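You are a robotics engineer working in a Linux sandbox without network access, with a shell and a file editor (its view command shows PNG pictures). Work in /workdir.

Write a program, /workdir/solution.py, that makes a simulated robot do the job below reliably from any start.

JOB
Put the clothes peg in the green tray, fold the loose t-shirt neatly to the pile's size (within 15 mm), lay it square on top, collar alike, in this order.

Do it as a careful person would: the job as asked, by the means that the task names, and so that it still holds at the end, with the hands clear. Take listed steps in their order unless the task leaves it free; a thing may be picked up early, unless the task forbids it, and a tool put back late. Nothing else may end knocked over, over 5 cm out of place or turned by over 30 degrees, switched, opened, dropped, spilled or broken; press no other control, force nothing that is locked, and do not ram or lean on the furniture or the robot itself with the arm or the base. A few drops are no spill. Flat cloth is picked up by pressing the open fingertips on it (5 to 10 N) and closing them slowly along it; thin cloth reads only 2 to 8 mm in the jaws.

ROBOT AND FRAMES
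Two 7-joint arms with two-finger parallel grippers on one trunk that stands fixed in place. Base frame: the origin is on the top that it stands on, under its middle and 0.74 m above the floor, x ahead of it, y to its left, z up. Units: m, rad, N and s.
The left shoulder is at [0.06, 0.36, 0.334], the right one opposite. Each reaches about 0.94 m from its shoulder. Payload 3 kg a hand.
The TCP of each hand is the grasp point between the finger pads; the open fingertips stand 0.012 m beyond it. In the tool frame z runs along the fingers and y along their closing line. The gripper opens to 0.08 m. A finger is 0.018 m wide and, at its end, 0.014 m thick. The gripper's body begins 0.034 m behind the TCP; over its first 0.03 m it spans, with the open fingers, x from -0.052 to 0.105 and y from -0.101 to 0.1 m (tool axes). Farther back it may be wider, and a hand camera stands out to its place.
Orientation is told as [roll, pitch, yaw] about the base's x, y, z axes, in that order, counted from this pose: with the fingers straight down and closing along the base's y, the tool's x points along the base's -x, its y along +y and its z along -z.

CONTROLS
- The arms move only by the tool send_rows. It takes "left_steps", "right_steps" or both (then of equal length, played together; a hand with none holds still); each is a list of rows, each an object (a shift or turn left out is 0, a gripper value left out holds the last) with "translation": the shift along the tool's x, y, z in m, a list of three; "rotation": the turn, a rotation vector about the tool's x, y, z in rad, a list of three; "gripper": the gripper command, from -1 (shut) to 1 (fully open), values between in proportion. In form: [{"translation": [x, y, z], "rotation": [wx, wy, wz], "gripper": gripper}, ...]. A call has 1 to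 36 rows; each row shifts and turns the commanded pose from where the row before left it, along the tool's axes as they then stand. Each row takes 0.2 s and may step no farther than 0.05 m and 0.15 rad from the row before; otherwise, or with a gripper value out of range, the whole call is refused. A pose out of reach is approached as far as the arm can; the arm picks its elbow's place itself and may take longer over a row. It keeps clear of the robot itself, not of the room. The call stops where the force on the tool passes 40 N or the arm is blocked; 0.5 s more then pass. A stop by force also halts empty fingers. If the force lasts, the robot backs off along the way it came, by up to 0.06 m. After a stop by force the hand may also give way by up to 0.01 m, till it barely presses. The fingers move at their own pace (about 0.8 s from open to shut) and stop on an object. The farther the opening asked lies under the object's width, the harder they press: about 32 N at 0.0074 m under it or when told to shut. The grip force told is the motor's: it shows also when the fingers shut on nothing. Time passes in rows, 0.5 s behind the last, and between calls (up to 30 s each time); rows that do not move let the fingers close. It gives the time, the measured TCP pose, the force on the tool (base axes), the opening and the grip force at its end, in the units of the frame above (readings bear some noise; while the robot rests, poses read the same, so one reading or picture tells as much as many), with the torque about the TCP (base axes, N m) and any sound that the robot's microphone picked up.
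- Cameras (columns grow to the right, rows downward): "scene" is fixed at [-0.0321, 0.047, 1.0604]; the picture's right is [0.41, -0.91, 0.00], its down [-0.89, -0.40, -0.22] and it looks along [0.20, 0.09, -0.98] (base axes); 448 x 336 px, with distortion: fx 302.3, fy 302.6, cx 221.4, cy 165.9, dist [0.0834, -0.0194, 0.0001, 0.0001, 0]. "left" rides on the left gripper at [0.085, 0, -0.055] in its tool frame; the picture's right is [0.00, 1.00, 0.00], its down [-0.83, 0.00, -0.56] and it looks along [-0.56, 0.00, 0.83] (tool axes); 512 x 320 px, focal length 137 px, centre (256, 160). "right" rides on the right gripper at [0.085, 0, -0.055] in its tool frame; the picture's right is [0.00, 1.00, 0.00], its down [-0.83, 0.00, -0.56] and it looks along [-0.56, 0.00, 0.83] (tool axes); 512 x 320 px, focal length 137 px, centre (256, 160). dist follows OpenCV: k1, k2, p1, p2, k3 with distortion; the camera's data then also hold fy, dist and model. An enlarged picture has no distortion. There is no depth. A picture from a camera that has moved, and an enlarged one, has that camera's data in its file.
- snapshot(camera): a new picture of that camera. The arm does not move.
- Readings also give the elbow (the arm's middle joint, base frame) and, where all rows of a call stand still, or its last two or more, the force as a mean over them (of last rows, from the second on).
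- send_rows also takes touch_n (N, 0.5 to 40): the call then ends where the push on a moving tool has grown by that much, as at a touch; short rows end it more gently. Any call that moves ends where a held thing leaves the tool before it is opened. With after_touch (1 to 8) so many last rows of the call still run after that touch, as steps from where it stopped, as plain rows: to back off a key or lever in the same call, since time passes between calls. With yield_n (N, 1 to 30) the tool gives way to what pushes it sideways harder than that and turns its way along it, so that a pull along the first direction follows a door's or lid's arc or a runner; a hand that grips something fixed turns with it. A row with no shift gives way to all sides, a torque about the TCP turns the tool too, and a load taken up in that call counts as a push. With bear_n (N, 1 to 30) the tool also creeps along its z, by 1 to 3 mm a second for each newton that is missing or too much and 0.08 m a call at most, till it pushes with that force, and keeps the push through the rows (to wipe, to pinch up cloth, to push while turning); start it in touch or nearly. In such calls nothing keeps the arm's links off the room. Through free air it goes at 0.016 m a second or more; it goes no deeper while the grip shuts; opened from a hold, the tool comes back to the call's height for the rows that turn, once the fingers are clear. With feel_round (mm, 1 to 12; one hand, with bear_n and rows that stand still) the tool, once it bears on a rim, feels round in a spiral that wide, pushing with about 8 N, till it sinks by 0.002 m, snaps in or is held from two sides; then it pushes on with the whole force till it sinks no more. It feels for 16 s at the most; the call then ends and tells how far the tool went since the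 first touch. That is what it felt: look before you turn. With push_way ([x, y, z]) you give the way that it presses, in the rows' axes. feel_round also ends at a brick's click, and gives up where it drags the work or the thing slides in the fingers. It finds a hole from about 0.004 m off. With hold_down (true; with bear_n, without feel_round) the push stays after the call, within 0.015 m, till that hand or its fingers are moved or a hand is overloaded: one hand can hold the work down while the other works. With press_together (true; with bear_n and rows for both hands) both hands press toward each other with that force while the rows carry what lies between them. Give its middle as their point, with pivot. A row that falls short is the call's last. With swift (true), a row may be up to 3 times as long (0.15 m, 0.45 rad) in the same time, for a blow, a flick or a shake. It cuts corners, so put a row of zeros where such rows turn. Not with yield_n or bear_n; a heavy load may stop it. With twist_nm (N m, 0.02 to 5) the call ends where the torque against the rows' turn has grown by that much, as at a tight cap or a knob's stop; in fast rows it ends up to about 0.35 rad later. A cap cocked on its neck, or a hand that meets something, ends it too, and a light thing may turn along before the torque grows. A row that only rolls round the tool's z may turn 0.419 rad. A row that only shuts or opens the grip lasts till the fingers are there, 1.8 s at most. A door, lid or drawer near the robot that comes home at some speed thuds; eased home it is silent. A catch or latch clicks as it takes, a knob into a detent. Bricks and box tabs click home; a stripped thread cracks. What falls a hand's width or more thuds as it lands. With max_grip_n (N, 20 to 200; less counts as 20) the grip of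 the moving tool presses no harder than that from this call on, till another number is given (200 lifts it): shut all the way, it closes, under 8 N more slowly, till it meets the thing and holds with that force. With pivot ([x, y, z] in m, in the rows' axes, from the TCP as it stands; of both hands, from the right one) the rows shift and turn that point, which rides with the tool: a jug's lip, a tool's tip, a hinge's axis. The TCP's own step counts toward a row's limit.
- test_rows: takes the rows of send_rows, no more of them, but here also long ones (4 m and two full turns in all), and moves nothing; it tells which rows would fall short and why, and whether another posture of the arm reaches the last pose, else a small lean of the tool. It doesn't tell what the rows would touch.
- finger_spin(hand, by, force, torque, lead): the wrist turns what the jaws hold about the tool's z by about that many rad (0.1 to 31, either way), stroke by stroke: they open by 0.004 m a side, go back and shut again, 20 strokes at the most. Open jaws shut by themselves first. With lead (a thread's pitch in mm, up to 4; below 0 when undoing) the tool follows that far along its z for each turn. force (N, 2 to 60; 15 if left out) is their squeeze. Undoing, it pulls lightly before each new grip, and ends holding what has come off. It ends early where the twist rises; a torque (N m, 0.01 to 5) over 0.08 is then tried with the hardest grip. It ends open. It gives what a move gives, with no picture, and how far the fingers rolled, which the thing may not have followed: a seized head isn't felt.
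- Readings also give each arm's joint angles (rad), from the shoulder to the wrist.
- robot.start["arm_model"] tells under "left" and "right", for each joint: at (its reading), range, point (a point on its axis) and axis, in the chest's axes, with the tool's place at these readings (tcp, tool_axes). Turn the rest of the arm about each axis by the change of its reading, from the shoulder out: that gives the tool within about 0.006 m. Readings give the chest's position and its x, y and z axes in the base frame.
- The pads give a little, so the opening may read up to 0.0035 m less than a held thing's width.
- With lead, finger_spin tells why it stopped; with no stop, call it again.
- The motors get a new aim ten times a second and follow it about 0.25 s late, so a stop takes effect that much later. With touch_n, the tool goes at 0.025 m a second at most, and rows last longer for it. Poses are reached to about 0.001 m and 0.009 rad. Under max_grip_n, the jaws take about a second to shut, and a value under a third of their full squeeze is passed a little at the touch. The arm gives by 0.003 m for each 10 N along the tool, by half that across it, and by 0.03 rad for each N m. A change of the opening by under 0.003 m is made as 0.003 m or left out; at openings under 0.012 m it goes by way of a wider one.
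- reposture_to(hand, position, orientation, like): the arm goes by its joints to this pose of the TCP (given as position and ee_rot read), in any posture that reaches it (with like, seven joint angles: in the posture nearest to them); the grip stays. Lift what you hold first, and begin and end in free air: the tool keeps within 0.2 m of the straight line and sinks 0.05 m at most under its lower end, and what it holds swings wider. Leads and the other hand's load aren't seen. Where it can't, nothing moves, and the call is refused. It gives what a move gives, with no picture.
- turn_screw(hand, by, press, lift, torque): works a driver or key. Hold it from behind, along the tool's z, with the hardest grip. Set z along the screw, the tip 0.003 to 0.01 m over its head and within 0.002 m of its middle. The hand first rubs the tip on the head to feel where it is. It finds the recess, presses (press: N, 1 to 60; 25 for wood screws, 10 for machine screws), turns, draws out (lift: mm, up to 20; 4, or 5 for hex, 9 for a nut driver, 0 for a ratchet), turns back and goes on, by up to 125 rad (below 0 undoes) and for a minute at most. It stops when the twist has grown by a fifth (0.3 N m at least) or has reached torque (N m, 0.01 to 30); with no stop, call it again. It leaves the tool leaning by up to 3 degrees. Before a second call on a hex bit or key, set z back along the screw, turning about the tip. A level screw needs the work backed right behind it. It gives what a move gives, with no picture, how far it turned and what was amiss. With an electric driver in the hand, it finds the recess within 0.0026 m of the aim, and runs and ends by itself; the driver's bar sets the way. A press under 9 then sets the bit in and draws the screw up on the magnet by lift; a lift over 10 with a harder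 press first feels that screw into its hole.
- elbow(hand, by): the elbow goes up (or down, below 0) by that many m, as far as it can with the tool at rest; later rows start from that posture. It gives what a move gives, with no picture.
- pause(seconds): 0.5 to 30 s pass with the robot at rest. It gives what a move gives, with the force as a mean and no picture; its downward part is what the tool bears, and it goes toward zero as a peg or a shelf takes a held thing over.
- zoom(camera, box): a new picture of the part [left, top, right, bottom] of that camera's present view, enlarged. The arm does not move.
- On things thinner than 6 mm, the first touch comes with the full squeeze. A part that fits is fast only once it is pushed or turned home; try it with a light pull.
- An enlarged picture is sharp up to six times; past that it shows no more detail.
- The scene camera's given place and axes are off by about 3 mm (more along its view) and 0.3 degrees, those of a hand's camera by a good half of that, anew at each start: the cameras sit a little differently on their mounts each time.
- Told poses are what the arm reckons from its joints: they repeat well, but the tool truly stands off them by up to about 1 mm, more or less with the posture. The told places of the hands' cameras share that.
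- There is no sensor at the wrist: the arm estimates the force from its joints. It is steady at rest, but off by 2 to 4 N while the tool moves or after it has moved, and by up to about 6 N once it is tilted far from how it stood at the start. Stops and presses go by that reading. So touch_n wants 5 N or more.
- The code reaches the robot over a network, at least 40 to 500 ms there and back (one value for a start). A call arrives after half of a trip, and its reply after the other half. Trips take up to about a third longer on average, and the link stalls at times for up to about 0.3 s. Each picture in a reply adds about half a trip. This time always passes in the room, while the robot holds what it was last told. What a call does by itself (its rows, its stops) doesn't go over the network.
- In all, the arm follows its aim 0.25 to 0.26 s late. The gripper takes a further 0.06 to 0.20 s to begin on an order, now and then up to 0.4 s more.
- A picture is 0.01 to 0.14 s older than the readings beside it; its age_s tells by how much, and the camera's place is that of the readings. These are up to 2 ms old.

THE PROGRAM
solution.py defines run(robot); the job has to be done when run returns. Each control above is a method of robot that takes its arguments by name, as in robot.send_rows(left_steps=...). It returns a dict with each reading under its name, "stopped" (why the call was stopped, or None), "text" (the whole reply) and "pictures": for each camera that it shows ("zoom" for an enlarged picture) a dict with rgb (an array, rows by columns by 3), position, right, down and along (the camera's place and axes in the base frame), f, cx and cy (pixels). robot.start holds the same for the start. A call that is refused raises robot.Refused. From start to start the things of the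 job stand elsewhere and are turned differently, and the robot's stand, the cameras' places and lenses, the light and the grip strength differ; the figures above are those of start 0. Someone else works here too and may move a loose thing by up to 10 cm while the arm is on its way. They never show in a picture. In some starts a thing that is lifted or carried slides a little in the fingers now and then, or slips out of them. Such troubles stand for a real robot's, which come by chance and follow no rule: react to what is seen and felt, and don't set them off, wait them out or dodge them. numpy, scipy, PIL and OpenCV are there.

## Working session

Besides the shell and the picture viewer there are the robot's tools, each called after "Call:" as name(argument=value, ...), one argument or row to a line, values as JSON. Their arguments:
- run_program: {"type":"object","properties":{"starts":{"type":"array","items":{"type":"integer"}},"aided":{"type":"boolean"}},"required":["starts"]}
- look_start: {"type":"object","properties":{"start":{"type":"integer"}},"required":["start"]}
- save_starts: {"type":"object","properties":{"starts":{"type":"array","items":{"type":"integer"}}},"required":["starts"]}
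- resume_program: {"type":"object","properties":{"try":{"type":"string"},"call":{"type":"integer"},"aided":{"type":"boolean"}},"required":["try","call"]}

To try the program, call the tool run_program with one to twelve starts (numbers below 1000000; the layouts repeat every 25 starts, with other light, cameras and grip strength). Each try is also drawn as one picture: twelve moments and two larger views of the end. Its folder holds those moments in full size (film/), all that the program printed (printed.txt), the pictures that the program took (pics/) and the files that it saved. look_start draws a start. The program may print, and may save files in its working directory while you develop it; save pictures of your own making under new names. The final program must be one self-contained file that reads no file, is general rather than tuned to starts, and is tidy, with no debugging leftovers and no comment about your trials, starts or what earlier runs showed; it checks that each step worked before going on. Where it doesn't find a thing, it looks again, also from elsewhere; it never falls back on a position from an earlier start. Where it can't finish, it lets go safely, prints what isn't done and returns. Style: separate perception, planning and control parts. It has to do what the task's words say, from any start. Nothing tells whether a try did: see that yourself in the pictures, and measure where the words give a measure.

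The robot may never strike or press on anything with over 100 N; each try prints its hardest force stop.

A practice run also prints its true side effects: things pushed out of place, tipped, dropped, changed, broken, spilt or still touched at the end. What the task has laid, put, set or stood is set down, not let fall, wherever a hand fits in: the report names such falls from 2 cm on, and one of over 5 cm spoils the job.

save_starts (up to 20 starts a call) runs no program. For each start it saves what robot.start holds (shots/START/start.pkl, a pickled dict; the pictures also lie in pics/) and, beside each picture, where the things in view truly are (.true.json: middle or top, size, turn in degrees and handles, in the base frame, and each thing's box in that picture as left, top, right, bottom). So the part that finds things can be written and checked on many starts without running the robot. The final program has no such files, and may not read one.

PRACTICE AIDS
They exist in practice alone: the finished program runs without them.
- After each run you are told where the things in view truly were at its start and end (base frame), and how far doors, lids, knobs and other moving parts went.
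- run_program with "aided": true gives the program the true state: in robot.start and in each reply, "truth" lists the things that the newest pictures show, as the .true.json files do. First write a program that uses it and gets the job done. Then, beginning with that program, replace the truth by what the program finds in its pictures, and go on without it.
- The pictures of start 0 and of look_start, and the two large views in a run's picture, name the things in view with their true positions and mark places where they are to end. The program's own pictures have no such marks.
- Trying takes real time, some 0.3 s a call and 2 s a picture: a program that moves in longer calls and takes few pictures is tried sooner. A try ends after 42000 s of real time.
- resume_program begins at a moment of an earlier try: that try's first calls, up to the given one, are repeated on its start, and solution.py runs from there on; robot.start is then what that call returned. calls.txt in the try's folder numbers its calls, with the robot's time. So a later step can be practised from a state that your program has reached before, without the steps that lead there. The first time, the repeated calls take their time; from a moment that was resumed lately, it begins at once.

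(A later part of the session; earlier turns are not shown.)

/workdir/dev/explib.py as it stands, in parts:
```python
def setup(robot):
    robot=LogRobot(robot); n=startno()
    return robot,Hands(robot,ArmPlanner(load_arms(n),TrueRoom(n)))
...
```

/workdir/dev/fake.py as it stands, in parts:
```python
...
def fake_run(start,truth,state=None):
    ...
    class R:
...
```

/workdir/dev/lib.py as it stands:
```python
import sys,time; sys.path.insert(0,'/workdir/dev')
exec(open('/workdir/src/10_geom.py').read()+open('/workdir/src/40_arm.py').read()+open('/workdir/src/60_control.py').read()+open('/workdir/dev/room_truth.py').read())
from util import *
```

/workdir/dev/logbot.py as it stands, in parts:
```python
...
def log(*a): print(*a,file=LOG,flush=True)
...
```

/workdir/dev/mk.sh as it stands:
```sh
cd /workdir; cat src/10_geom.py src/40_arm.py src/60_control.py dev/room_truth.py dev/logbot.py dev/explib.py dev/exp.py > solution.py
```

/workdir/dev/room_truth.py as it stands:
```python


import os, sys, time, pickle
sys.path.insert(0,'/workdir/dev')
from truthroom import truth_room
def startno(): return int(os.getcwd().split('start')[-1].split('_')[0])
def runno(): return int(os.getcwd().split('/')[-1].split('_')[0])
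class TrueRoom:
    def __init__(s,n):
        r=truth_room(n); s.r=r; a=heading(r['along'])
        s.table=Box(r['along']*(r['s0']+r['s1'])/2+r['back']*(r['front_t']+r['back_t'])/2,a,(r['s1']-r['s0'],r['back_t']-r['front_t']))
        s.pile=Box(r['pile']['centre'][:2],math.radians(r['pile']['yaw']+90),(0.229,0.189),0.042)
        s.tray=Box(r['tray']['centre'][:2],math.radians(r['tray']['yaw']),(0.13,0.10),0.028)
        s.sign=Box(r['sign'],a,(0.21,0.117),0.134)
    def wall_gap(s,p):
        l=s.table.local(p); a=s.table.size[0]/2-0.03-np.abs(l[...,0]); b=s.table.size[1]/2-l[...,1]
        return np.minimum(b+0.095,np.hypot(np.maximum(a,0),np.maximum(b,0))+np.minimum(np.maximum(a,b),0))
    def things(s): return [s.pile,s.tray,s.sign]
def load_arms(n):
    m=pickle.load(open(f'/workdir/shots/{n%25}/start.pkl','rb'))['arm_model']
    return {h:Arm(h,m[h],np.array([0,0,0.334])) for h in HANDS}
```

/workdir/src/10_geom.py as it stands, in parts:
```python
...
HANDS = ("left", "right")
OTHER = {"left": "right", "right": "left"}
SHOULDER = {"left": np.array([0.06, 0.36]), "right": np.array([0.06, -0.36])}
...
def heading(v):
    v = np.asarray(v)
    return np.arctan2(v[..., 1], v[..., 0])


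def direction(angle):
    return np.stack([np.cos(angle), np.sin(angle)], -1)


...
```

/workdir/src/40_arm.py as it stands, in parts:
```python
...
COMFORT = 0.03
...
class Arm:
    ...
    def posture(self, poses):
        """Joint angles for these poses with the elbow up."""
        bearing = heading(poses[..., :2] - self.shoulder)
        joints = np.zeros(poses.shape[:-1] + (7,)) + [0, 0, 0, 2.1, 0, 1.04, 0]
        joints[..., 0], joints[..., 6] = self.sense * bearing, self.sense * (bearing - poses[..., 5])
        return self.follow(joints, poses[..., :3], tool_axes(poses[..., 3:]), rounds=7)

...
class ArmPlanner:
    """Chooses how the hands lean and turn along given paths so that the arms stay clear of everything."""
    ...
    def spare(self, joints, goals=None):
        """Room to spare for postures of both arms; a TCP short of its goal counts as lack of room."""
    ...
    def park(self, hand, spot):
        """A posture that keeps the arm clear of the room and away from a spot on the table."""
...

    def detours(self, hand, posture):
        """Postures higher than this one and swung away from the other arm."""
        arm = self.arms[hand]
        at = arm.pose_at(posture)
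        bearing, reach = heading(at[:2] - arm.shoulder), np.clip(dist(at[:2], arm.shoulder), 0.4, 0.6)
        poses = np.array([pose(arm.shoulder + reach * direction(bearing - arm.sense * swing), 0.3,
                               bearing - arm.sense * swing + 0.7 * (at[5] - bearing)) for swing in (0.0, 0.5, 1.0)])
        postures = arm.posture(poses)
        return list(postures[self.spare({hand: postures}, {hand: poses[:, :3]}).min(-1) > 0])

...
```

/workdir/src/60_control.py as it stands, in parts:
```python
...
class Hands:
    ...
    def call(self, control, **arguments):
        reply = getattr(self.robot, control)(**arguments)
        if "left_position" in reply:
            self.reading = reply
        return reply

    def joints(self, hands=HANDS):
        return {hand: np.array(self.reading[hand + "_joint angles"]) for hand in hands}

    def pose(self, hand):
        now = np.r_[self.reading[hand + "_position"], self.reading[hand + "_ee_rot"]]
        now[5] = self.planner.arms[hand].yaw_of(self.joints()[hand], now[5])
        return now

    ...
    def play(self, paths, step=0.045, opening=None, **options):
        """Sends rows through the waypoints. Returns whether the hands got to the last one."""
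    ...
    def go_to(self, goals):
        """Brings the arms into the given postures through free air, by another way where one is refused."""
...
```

View /workdir/dev/a.png

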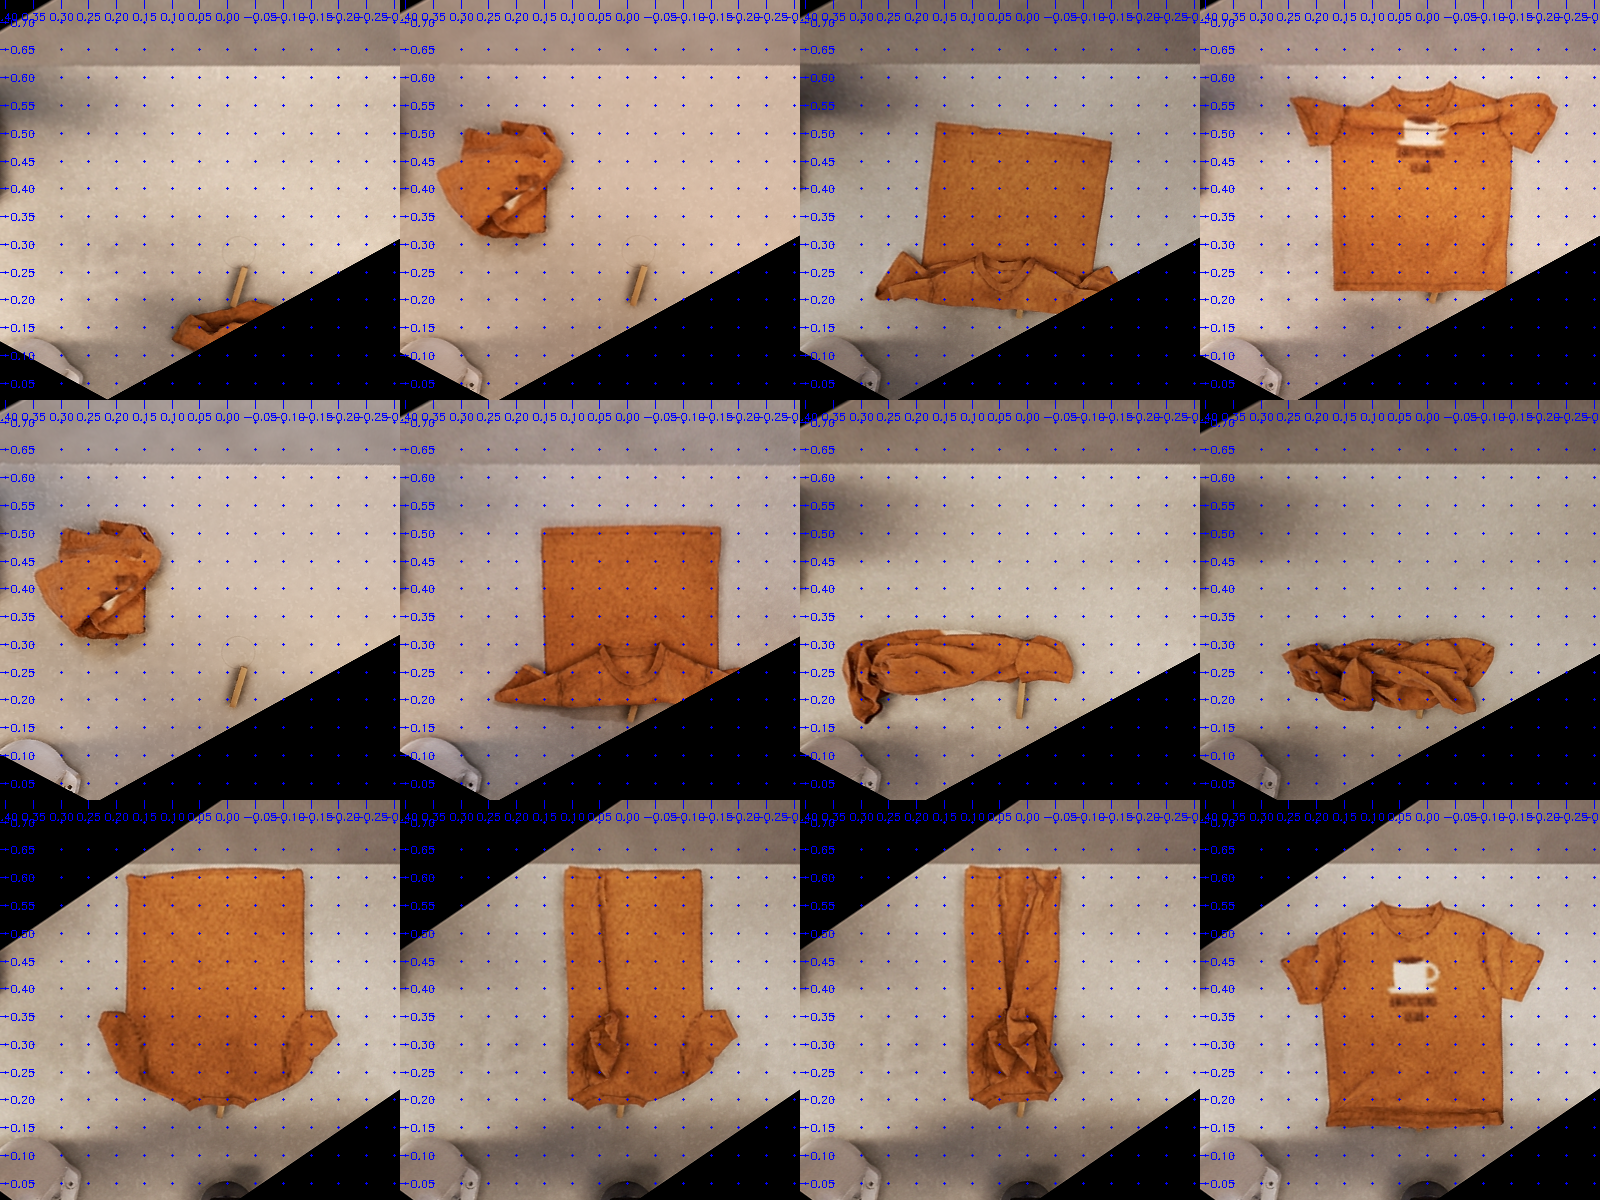

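```bash
cd /workdir/dev && python - <<'E'
from lib import *
for n in range(25):
    S=pickle.load(open(f'/workdir/shots/{n}/start.pkl','rb')); room=TrueRoom(n); P=ArmPlanner(load_arms(n),room)
    o=[]
    for h in HANDS:
        p=np.array(S[h+'_position']); q=np.array(S[h+'_joint angles'])
        tr=q+np.linspace(-2.2,2.2,23)[:,None]*np.eye(7)[6]
        J={k:np.array(S[k+'_joint angles']) for k in HANDS}; J[h]=tr
        sp=P.spare(J).min(-1)
        o.append((p.round(2).tolist(),round(float(room.wall_gap(p[:2])),2),round(q[6],2),round(float(sp[11]),3),round(float(sp.min()),3)))
    print(n,o, 'peg',room.r['peg']['centre'])
print(P.arms['left'].limits)
E
```

```text
0 [([0.35, 0.49, 0.36], 0.38, np.float64(-0.41), 0.066, 0.05), ([0.55, 0.08, 0.28], 0.81, np.float64(0.74), 0.066, -0.181)] peg [0.101, -0.012, 0.007]
1 [([0.6, -0.02, 0.27], 0.16, np.float64(0.61), 0.053, -0.154), ([0.42, -0.53, 0.33], 0.65, np.float64(-0.44), 0.053, 0.053)] peg [0.279, 0.037, 0.007]
2 [([0.36, 0.5, 0.27], 0.37, np.float64(-0.48), 0.033, 0.033), ([0.68, 0.0, 0.26], 0.95, np.float64(0.56), 0.033, -0.145)] peg [0.127, 0.128, 0.007]
3 [([0.42, 0.52, 0.36], 0.4, np.float64(-0.42), 0.1, 0.052), ([0.58, 0.04, 0.3], 0.85, np.float64(0.67), 0.1, -0.167)] peg [0.148, -0.014, 0.007]
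4 [([0.58, -0.09, 0.28], 0.23, np.float64(0.74), 0.03, -0.181), ([0.36, -0.4, 0.3], 0.6, np.float64(-0.19), 0.03, 0.005)] peg [0.284, -0.054, 0.007]
5 [([0.3, 0.44, 0.34], 0.53, np.float64(-0.43), -0.032, -0.032), ([0.51, 0.07, 0.29], 0.74, np.float64(1.1), -0.032, -0.252)] peg [0.226, -0.018, 0.007]
6 [([0.39, 0.41, 0.28], 0.46, np.float64(-0.2), 0.036, 0.007), ([0.63, 0.06, 0.31], 0.87, np.float64(0.66), 0.036, -0.165)] peg [0.134, -0.011, 0.007]
7 [([0.46, 0.49, 0.3], 0.45, np.float64(-0.32), 0.095, 0.031), ([0.59, 0.01, 0.33], 0.88, np.float64(0.64), 0.095, -0.16)] peg [0.126, 0.016, 0.007]
8 [([0.42, 0.53, 0.36], 0.4, np.float64(-0.45), 0.103, 0.057), ([0.59, 0.01, 0.32], 0.89, np.float64(0.62), 0.103, -0.157)] peg [0.093, 0.199, 0.007]
9 [([0.36, 0.47, 0.35], 0.4, np.float64(-0.34), 0.06, 0.036), ([0.58, 0.02, 0.31], 0.87, np.float64(0.66), 0.06, -0.164)] peg [0.12, -0.003, 0.007]
10 [([0.44, 0.48, 0.36], 0.44, np.float64(-0.31), 0.103, 0.029), ([0.56, 0.0, 0.35], 0.87, np.float64(0.63), 0.103, -0.159)] peg [0.134, 0.109, 0.007]
11 [([0.32, 0.5, 0.32], 0.35, np.float64(-0.27), 0.039, 0.022), ([0.59, 0.09, 0.28], 0.83, np.float64(0.73), 0.039, -0.178)] peg [0.094, -0.028, 0.007]
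12 [([0.45, 0.5, 0.31], 0.44, np.float64(-0.34), 0.095, 0.035), ([0.56, 0.05, 0.36], 0.83, np.float64(0.71), 0.095, -0.175)] peg [0.126, 0.004, 0.007]
13 [([0.39, 0.57, 0.36], 0.35, np.float64(-0.55), 0.1, 0.078), ([0.48, 0.08, 0.27], 0.75, np.float64(0.84), 0.1, -0.2)] peg [0.12, 0.08, 0.007]
14 [([0.34, 0.5, 0.27], 0.36, np.float64(-0.13), 0.017, -0.006), ([0.48, 0.01, 0.3], 0.81, np.float64(0.73), 0.017, -0.178)] peg [0.128, 0.138, 0.007]
15 [([0.59, -0.06, 0.32], 0.2, np.float64(0.65), 0.073, -0.163), ([0.43, -0.49, 0.28], 0.62, np.float64(-0.35), 0.073, 0.038)] peg [0.102, -0.216, 0.007]
16 [([0.39, 0.53, 0.35], 0.37, np.float64(-0.48), 0.085, 0.064), ([0.53, 0.02, 0.31], 0.83, np.float64(0.69), 0.085, -0.171)] peg [0.126, 0.032, 0.007]
17 [([0.34, 0.51, 0.28], 0.35, np.float64(-0.16), 0.02, -0.0), ([0.48, 0.04, 0.3], 0.79, np.float64(0.76), 0.02, -0.185)] peg [0.107, -0.031, 0.007]
18 [([0.37, 0.56, 0.27], 0.34, np.float64(-0.61), 0.054, 0.054), ([0.64, 0.04, 0.29], 0.9, np.float64(0.63), 0.054, -0.159)] peg [0.108, 0.188, 0.007]
19 [([0.43, 0.47, 0.36], 0.44, np.float64(-0.28), 0.098, 0.024), ([0.54, 0.06, 0.26], 0.81, np.float64(0.73), 0.098, -0.179)] peg [0.123, 0.193, 0.007]
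20 [([0.43, 0.52, 0.35], 0.41, np.float64(-0.41), 0.103, 0.049), ([0.55, 0.11, 0.29], 0.78, np.float64(0.79), 0.103, -0.191)] peg [0.127, -0.091, 0.007]
21 [([0.56, -0.09, 0.28], 0.24, np.float64(0.76), 0.062, -0.184), ([0.38, -0.55, 0.28], 0.69, np.float64(-0.55), 0.062, 0.062)] peg [0.188, -0.034, 0.007]
22 [([0.47, 0.5, 0.36], 0.45, np.float64(-0.33), 0.121, 0.033), ([0.56, 0.05, 0.35], 0.83, np.float64(0.7), 0.121, -0.172)] peg [0.13, 0.09, 0.007]
23 [([0.51, -0.09, 0.32], 0.28, np.float64(0.98), 0.041, -0.229), ([0.34, -0.41, 0.34], 0.62, np.float64(-0.08), 0.041, -0.017)] peg [0.176, 0.011, 0.007]
24 [([0.6, -0.03, 0.32], 0.17, np.float64(0.62), 0.065, -0.158), ([0.44, -0.41, 0.32], 0.55, np.float64(-0.14), 0.065, -0.004)] peg [0.206, 0.084, 0.007]
[[-2.86234  2.86234]
 [-1.72788  1.72788]
 [-2.86234  2.86234]
 [ 0.10472  3.03687]
 [-2.86234  2.86234]
 [-0.57596  3.12414]
 [-3.64774  2.07694]]
```

```bash
cd /workdir && cp dev/exp.py old/exp028.py && python - <<'E'
s=open('src/40_arm.py').read()
s=s.replace('''    def detours(self, hand, posture):''','''    def viewpoint(self, spot, height, hands=HANDS):
        """A hand and a posture in which its camera looks down on a spot, from as near that height as can be."""
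        options = np.array(list(itertools.product(np.linspace(-1.5, 1.5, 7), (0.0, 0.06, 0.12), (0.0, 0.06, 0.12, 0.2, -0.06))))
        best = []
        for hand in hands:
            bearing = heading(spot - SHOULDER[hand])
            poses = np.array([pose(spot + 0.04 * direction(bearing + turn) - back * direction(bearing), height - lower,
                                   bearing + turn, pitch=0.25) for turn, lower, back in options])
            postures = self.arms[hand].posture(poses)
            spare = self.spare({hand: postures}, {hand: poses[:, :3]}).min(-1)
            cost = np.abs(options) @ [0.02, 1.5, 1.0] - 30 * np.minimum(spare, COMFORT)
            best.append((cost.min(), hand, postures[cost.argmin()]))
        return min(best, key=lambda option: option[0])[1:]

    def detours(self, hand, posture):''')
open('src/40_arm.py','w').write(s)
E
cat > dev/exp.py <<'E'
def run(robot):
    robot,H=setup(robot); A=np.array; P=H.planner; R=P.room
    for goal in (1.3,-0.8,-2.9):
        paths={}
        for h in HANDS:
            p=H.pose(h); p[5]-=P.arms[h].sense*(goal-H.joints()[h][6]); paths[h]=[p]
        H.play(paths)
        for h in HANDS: H.call('snapshot',camera=h)
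    H.play({h:[np.r_[H.pose(h)[:5],0]] for h in HANDS})
    for name,c,z in (('pile',R.pile.centre,0.36),('tray',R.tray.centre,0.3),('peg',A(R.r['peg']['centre'][:2]),0.3),('heap',A(R.r['heap']['centre'][:2]),0.46)):
        h,q=P.viewpoint(c,z)
        try:
            H.go_to({OTHER[h]:P.park(OTHER[h],c),h:q})
        except Trouble as e: log('TROUBLE',name,e); print('TROUBLE',name); continue
        H.call('zoom',camera=h,box=[112,10,400,190]); log('LOOK',name,robot.n)
        if name=='heap': H.call('snapshot',camera=h)
E
sh dev/mk.sh && cat > dev/fk.py <<'E'
import sys; sys.path.insert(0,'/workdir/dev')
from fake import *
fake_run(int(sys.argv[1]),dict(own_corners=[],neck=[]))
E
python dev/fk.py 201 | tail -32
```

```text
#1 send_rows 17 cpu 0.0 real 0.0s t=None stop=None
#2 snapshot left cpu 0.0 real 0.0s t=None stop=None
#3 snapshot right cpu 0.0 real 0.0s t=None stop=None
#4 send_rows 20 cpu 0.0 real 0.0s t=None stop=None
#5 snapshot left cpu 0.0 real 0.0s t=None stop=None
#6 snapshot right cpu 0.0 real 0.0s t=None stop=None
#7 send_rows 22 cpu 0.0 real 0.0s t=None stop=None
#8 snapshot left cpu 0.0 real 0.0s t=None stop=None
#9 snapshot right cpu 0.0 real 0.0s t=None stop=None
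#10 send_rows 34 cpu 0.0 real 0.0s t=None stop=None
#11 reposture_to left cpu 0.0 real 0.0s t=None stop=None
#12 reposture_to right cpu 0.0 real 0.0s t=None stop=None
#13 zoom right cpu 0.0 real 0.0s t=None stop=None
LOOK pile 13
#14 reposture_to right cpu 0.0 real 0.0s t=None stop=None
#15 zoom right cpu 0.0 real 0.0s t=None stop=None
LOOK tray 15
#16 reposture_to left cpu 0.0 real 0.0s t=None stop=None
#17 reposture_to right cpu 0.0 real 0.0s t=None stop=None
#18 zoom left cpu 0.0 real 0.0s t=None stop=None
LOOK peg 18
#19 reposture_to left cpu 0.0 real 0.0s t=None stop=None
#20 reposture_to right cpu 0.0 real 0.0s t=None stop=None
#21 zoom right cpu 0.0 real 0.0s t=None stop=None
LOOK heap 21
#22 snapshot right cpu 0.0 real 0.0s t=None stop=None
```

Call:
run_program(
  starts=[200,201,202,203,204,205,206,207,208,209,210,211],
)

```text
start 200: the program ran to its end; ended at 41 s after 24 calls; force stops 0; side effects: none; picture: runs/029_start200/film.png
truly, at the start (base frame, m): clothes peg middle [0.101, -0.012, 0.007], turned -30.0 degrees; green tray top [0.377, 0.42, 0.004], turned 111.0 degrees; orange t-shirt middle [0.269, 0.153, 0.022], its own corners (two of the hem, then the upper outer ends) [[0.32, 0.132, 0.003], [0.262, 0.152, 0.002], [0.292, 0.219, 0.001], [0.214, 0.043, 0.002]], the middle of its top edge [0.212, 0.163, 0.002], 22% lying open; green tray middle [0.377, 0.42, 0.014], turned 21.0 degrees; price sign middle [0.291, 0.657, 0.067], turned 45.0 degrees; folded orange t-shirt middle [0.539, 0.228, 0.031], turned 42.0 degrees; folded orange t-shirt middle [0.54, 0.243, 0.01], turned 39.0 degrees
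truly, at the end (base frame, m): clothes peg middle [0.101, -0.012, 0.007], turned -30.0 degrees; green tray top [0.377, 0.42, 0.004], turned 111.0 degrees; orange t-shirt middle [0.269, 0.153, 0.022], its own corners (two of the hem, then the upper outer ends) [[0.32, 0.132, 0.003], [0.262, 0.152, 0.002], [0.292, 0.219, 0.001], [0.214, 0.043, 0.002]], the middle of its top edge [0.212, 0.163, 0.002], 22% lying open; price sign middle [0.291, 0.657, 0.067], turned 45.0 degrees; green tray middle [0.377, 0.42, 0.014], turned 21.0 degrees

start 201: the program ran to its end; ended at 37 s after 23 calls; force stops 0; side effects: none; picture: runs/029_start201/film.png
truly, at the start (base frame, m): clothes peg middle [0.279, 0.037, 0.007], turned 170.0 degrees; green tray top [0.538, -0.342, 0.004], turned 49.0 degrees; orange t-shirt middle [0.323, -0.285, 0.022], its own corners (two of the hem, then the upper outer ends) [[0.347, -0.335, 0.003], [0.318, -0.281, 0.002], [0.385, -0.252, 0.001], [0.208, -0.329, 0.002]], the middle of its top edge [0.288, -0.239, 0.002], 22% lying open; folded orange t-shirt middle [0.447, -0.589, 0.031], turned -27.0 degrees; folded orange t-shirt middle [0.457, -0.58, 0.01], turned -30.0 degrees; green tray middle [0.538, -0.342, 0.014], turned -41.0 degrees
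truly, at the end (base frame, m): clothes peg middle [0.279, 0.037, 0.007], turned 170.0 degrees; green tray top [0.538, -0.342, 0.004], turned 49.0 degrees; orange t-shirt middle [0.323, -0.285, 0.022], its own corners (two of the hem, then the upper outer ends) [[0.347, -0.335, 0.003], [0.318, -0.281, 0.002], [0.385, -0.252, 0.001], [0.208, -0.329, 0.002]], the middle of its top edge [0.288, -0.239, 0.002], 22% lying open

start 202: the program ran to its end; ended at 48 s after 24 calls; force stops 0; side effects: none; picture: runs/029_start202/film.png
truly, at the start (base frame, m): clothes peg middle [0.127, 0.128, 0.007], turned 110.0 degrees; green tray top [0.515, 0.532, 0.004], turned 102.0 degrees; orange t-shirt middle [0.304, 0.225, 0.022], its own corners (two of the hem, then the upper outer ends) [[0.357, 0.241, 0.003], [0.3, 0.219, 0.002], [0.28, 0.29, 0.001], [0.333, 0.105, 0.001]], the middle of its top edge [0.254, 0.196, 0.002], 22% lying open; price sign middle [0.362, 0.727, 0.067], turned 45.0 degrees; green tray middle [0.515, 0.532, 0.014], turned 12.0 degrees; folded orange t-shirt middle [0.592, 0.246, 0.031], turned 46.0 degrees; folded orange t-shirt middle [0.589, 0.258, 0.01], turned 44.0 degrees
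truly, at the end (base frame, m): clothes peg middle [0.127, 0.128, 0.007], turned 110.0 degrees; green tray top [0.515, 0.532, 0.004], turned 102.0 degrees; orange t-shirt middle [0.304, 0.225, 0.022], its own corners (two of the hem, then the upper outer ends) [[0.357, 0.241, 0.003], [0.3, 0.219, 0.002], [0.28, 0.29, 0.001], [0.333, 0.105, 0.001]], the middle of its top edge [0.254, 0.196, 0.002], 22% lying open; price sign middle [0.362, 0.727, 0.067], turned 45.0 degrees; green tray middle [0.515, 0.532, 0.014], turned 12.0 degrees

start 203: the program ran to its end; ended at 38 s after 22 calls; force stops 0; side effects: none; picture: runs/029_start203/film.png
truly, at the start (base frame, m): clothes peg middle [0.148, -0.014, 0.007], turned -112.0 degrees; green tray top [0.335, 0.396, 0.004], turned 141.0 degrees; orange t-shirt middle [0.225, 0.105, 0.022], its own corners (two of the hem, then the upper outer ends) [[0.276, 0.127, 0.003], [0.221, 0.099, 0.002], [0.193, 0.168, 0.001], [0.266, -0.011, 0.002]], the middle of its top edge [0.178, 0.071, 0.002], 22% lying open; price sign middle [0.291, 0.657, 0.067], turned 45.0 degrees; folded orange t-shirt middle [0.569, 0.266, 0.031], turned 36.0 degrees; green tray middle [0.335, 0.396, 0.014], turned 51.0 degrees; folded orange t-shirt middle [0.573, 0.283, 0.01], turned 33.0 degrees
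truly, at the end (base frame, m): clothes peg middle [0.148, -0.014, 0.007], turned -112.0 degrees; green tray top [0.335, 0.396, 0.004], turned 141.0 degrees; orange t-shirt middle [0.225, 0.105, 0.022], its own corners (two of the hem, then the upper outer ends) [[0.276, 0.127, 0.003], [0.221, 0.099, 0.002], [0.193, 0.168, 0.001], [0.266, -0.011, 0.002]], the middle of its top edge [0.178, 0.071, 0.002], 22% lying open

start 204: the program ran to its end; ended at 44 s after 22 calls; force stops 0; side effects: none; picture: runs/029_start204/film.png
truly, at the start (base frame, m): clothes peg middle [0.284, -0.054, 0.007], turned -136.0 degrees; green tray top [0.638, -0.353, 0.004], turned 19.0 degrees; orange t-shirt middle [0.289, -0.348, 0.022], its own corners (two of the hem, then the upper outer ends) [[0.312, -0.398, 0.003], [0.283, -0.344, 0.002], [0.351, -0.315, 0.001], [0.173, -0.391, 0.002]], the middle of its top edge [0.254, -0.302, 0.002], 22% lying open; folded orange t-shirt middle [0.495, -0.619, 0.031], turned -49.0 degrees; green tray middle [0.638, -0.353, 0.014], turned -71.0 degrees; folded orange t-shirt middle [0.51, -0.621, 0.01], turned -51.0 degrees
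truly, at the end (base frame, m): clothes peg middle [0.284, -0.054, 0.007], turned -136.0 degrees; green tray top [0.638, -0.353, 0.004], turned 19.0 degrees; orange t-shirt middle [0.289, -0.348, 0.022], its own corners (two of the hem, then the upper outer ends) [[0.312, -0.398, 0.003], [0.283, -0.344, 0.002], [0.351, -0.315, 0.001], [0.173, -0.391, 0.002]], the middle of its top edge [0.254, -0.302, 0.002], 22% lying open

start 205: the program ran to its end; ended at 44 s after 23 calls; force stops 0; side effects: none; picture: runs/029_start205/film.png
truly, at the start (base frame, m): clothes peg middle [0.226, -0.018, 0.007], turned -17.0 degrees; green tray top [0.161, 0.589, 0.004], turned -179.0 degrees; orange t-shirt middle [0.403, 0.226, 0.022], its own corners (two of the hem, then the upper outer ends) [[0.438, 0.27, 0.003], [0.402, 0.219, 0.002], [0.346, 0.267, 0.001], [0.494, 0.143, 0.002]], the middle of its top edge [0.378, 0.174, 0.002], 22% lying open; folded orange t-shirt middle [0.473, 0.506, 0.031], turned 91.0 degrees; folded orange t-shirt middle [0.462, 0.514, 0.01], turned 88.0 degrees; green tray middle [0.161, 0.589, 0.014], turned 91.0 degrees
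truly, at the end (base frame, m): clothes peg middle [0.226, -0.018, 0.007], turned -17.0 degrees; orange t-shirt middle [0.403, 0.226, 0.022], its own corners (two of the hem, then the upper outer ends) [[0.438, 0.27, 0.003], [0.402, 0.219, 0.002], [0.346, 0.267, 0.001], [0.494, 0.143, 0.002]], the middle of its top edge [0.378, 0.174, 0.002], 22% lying open

start 206: the program ran to its end; ended at 41 s after 24 calls; force stops 0; side effects: none; picture: runs/029_start206/film.png
truly, at the start (base frame, m): clothes peg middle [0.134, -0.011, 0.007], turned -15.0 degrees; green tray top [0.353, 0.462, 0.004], turned 121.0 degrees; orange t-shirt middle [0.265, 0.078, 0.022], its own corners (two of the hem, then the upper outer ends) [[0.32, 0.083, 0.003], [0.259, 0.074, 0.002], [0.255, 0.147, 0.001], [0.268, -0.045, 0.002]], the middle of its top edge [0.21, 0.06, 0.002], 22% lying open; green tray middle [0.353, 0.462, 0.014], turned 31.0 degrees; price sign middle [0.291, 0.657, 0.067], turned 45.0 degrees; folded orange t-shirt middle [0.467, 0.229, 0.031], turned 48.0 degrees; folded orange t-shirt middle [0.462, 0.242, 0.01], turned 46.0 degrees
truly, at the end (base frame, m): clothes peg middle [0.134, -0.011, 0.007], turned -15.0 degrees; green tray top [0.353, 0.462, 0.004], turned 121.0 degrees; orange t-shirt middle [0.265, 0.078, 0.022], its own corners (two of the hem, then the upper outer ends) [[0.32, 0.083, 0.003], [0.259, 0.074, 0.002], [0.255, 0.147, 0.001], [0.268, -0.045, 0.002]], the middle of its top edge [0.21, 0.06, 0.002], 22% lying open

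start 207: the program ran to its end; ended at 51 s after 23 calls; force stops 0; side effects: none; picture: runs/029_start207/film.png
truly, at the start (base frame, m): clothes peg middle [0.126, 0.016, 0.007], turned 80.0 degrees; green tray top [0.338, 0.506, 0.004], turned 132.0 degrees; orange t-shirt middle [0.339, 0.224, 0.022], its own corners (two of the hem, then the upper outer ends) [[0.395, 0.221, 0.003], [0.333, 0.221, 0.002], [0.34, 0.294, 0.001], [0.323, 0.102, 0.002]], the middle of its top edge [0.282, 0.215, 0.002], 22% lying open; green tray middle [0.338, 0.506, 0.014], turned 42.0 degrees; price sign middle [0.362, 0.727, 0.067], turned 45.0 degrees; folded orange t-shirt middle [0.67, 0.357, 0.031], turned 39.0 degrees; folded orange t-shirt middle [0.674, 0.374, 0.01], turned 37.0 degrees
truly, at the end (base frame, m): clothes peg middle [0.126, 0.016, 0.007], turned 80.0 degrees; green tray top [0.338, 0.506, 0.004], turned 132.0 degrees; orange t-shirt middle [0.339, 0.224, 0.022], its own corners (two of the hem, then the upper outer ends) [[0.395, 0.221, 0.003], [0.333, 0.221, 0.002], [0.34, 0.294, 0.001], [0.323, 0.102, 0.002]], the middle of its top edge [0.282, 0.215, 0.002], 22% lying open

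start 208: the program ran to its end; ended at 44 s after 23 calls; force stops 0; side effects: none; picture: runs/029_start208/film.png
truly, at the start (base frame, m): clothes peg middle [0.093, 0.199, 0.007], turned -95.0 degrees; green tray top [0.373, 0.457, 0.004], turned 166.0 degrees; orange t-shirt middle [0.373, 0.206, 0.022], its own corners (two of the hem, then the upper outer ends) [[0.427, 0.22, 0.003], [0.368, 0.201, 0.002], [0.352, 0.273, 0.001], [0.394, 0.085, 0.001]], the middle of its top edge [0.321, 0.18, 0.002], 22% lying open; green tray middle [0.373, 0.457, 0.014], turned 76.0 degrees; price sign middle [0.362, 0.727, 0.067], turned 45.0 degrees; folded orange t-shirt middle [0.656, 0.36, 0.031], turned 60.0 degrees
truly, at the end (base frame, m): clothes peg middle [0.093, 0.199, 0.007], turned -95.0 degrees; green tray top [0.373, 0.457, 0.004], turned 166.0 degrees; orange t-shirt middle [0.373, 0.206, 0.022], its own corners (two of the hem, then the upper outer ends) [[0.427, 0.22, 0.003], [0.368, 0.201, 0.002], [0.352, 0.273, 0.001], [0.394, 0.085, 0.001]], the middle of its top edge [0.321, 0.18, 0.002], 22% lying open

start 209: the program ran to its end; ended at 44 s after 23 calls; force stops 0; side effects: none; picture: runs/029_start209/film.png
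truly, at the start (base frame, m): clothes peg middle [0.12, -0.003, 0.007], turned -87.0 degrees; green tray top [0.407, 0.563, 0.004], turned 157.0 degrees; orange t-shirt middle [0.361, 0.198, 0.022], its own corners (two of the hem, then the upper outer ends) [[0.414, 0.215, 0.003], [0.356, 0.192, 0.002], [0.335, 0.263, 0.001], [0.391, 0.078, 0.001]], the middle of its top edge [0.311, 0.168, 0.002], 22% lying open; green tray middle [0.407, 0.563, 0.014], turned 67.0 degrees; price sign middle [0.362, 0.727, 0.067], turned 45.0 degrees; folded orange t-shirt middle [0.6, 0.351, 0.031], turned 57.0 degrees; folded orange t-shirt middle [0.59, 0.36, 0.01], turned 54.0 degrees
truly, at the end (base frame, m): clothes peg middle [0.12, -0.003, 0.007], turned -87.0 degrees; green tray top [0.407, 0.563, 0.004], turned 157.0 degrees; orange t-shirt middle [0.361, 0.198, 0.022], its own corners (two of the hem, then the upper outer ends) [[0.414, 0.215, 0.003], [0.356, 0.192, 0.002], [0.335, 0.263, 0.001], [0.391, 0.078, 0.001]], the middle of its top edge [0.311, 0.168, 0.002], 22% lying open

start 210: the program ran to its end; ended at 42 s after 23 calls; force stops 0; side effects: none; picture: runs/029_start210/film.png
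truly, at the start (base frame, m): clothes peg middle [0.134, 0.109, 0.007], turned -106.0 degrees; green tray top [0.366, 0.447, 0.004], turned 153.0 degrees; orange t-shirt middle [0.401, 0.164, 0.022], its own corners (two of the hem, then the upper outer ends) [[0.454, 0.179, 0.003], [0.396, 0.159, 0.002], [0.378, 0.23, 0.001], [0.426, 0.043, 0.002]], the middle of its top edge [0.35, 0.136, 0.002], 22% lying open; green tray middle [0.366, 0.447, 0.014], turned 63.0 degrees; price sign middle [0.362, 0.727, 0.067], turned 45.0 degrees; folded orange t-shirt middle [0.655, 0.346, 0.031], turned 35.0 degrees; folded orange t-shirt middle [0.659, 0.362, 0.01], turned 32.0 degrees
truly, at the end (base frame, m): clothes peg middle [0.134, 0.109, 0.007], turned -106.0 degrees; green tray top [0.366, 0.447, 0.004], turned 153.0 degrees; orange t-shirt middle [0.401, 0.164, 0.022], its own corners (two of the hem, then the upper outer ends) [[0.454, 0.179, 0.003], [0.396, 0.159, 0.002], [0.378, 0.23, 0.001], [0.426, 0.043, 0.002]], the middle of its top edge [0.35, 0.136, 0.002], 22% lying open

start 211: the program ran to its end; ended at 47 s after 23 calls; force stops 0; side effects: none; picture: runs/029_start211/film.png
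truly, at the start (base frame, m): clothes peg middle [0.094, -0.028, 0.007], turned -164.0 degrees; green tray top [0.405, 0.494, 0.004], turned 115.0 degrees; orange t-shirt middle [0.356, 0.217, 0.022], its own corners (two of the hem, then the upper outer ends) [[0.411, 0.22, 0.003], [0.35, 0.213, 0.002], [0.348, 0.286, 0.001], [0.355, 0.094, 0.002]], the middle of its top edge [0.3, 0.201, 0.002], 22% lying open; folded orange t-shirt middle [0.581, 0.274, 0.031], turned 41.0 degrees; green tray middle [0.405, 0.494, 0.014], turned 25.0 degrees; folded orange t-shirt middle [0.583, 0.289, 0.01], turned 39.0 degrees; price sign middle [0.362, 0.727, 0.067], turned 45.0 degrees
truly, at the end (base frame, m): clothes peg middle [0.094, -0.028, 0.007], turned -164.0 degrees; green tray top [0.405, 0.494, 0.004], turned 115.0 degrees; orange t-shirt middle [0.356, 0.217, 0.022], its own corners (two of the hem, then the upper outer ends) [[0.411, 0.22, 0.003], [0.35, 0.213, 0.002], [0.348, 0.286, 0.001], [0.355, 0.094, 0.002]], the middle of its top edge [0.3, 0.201, 0.002], 22% lying open
```

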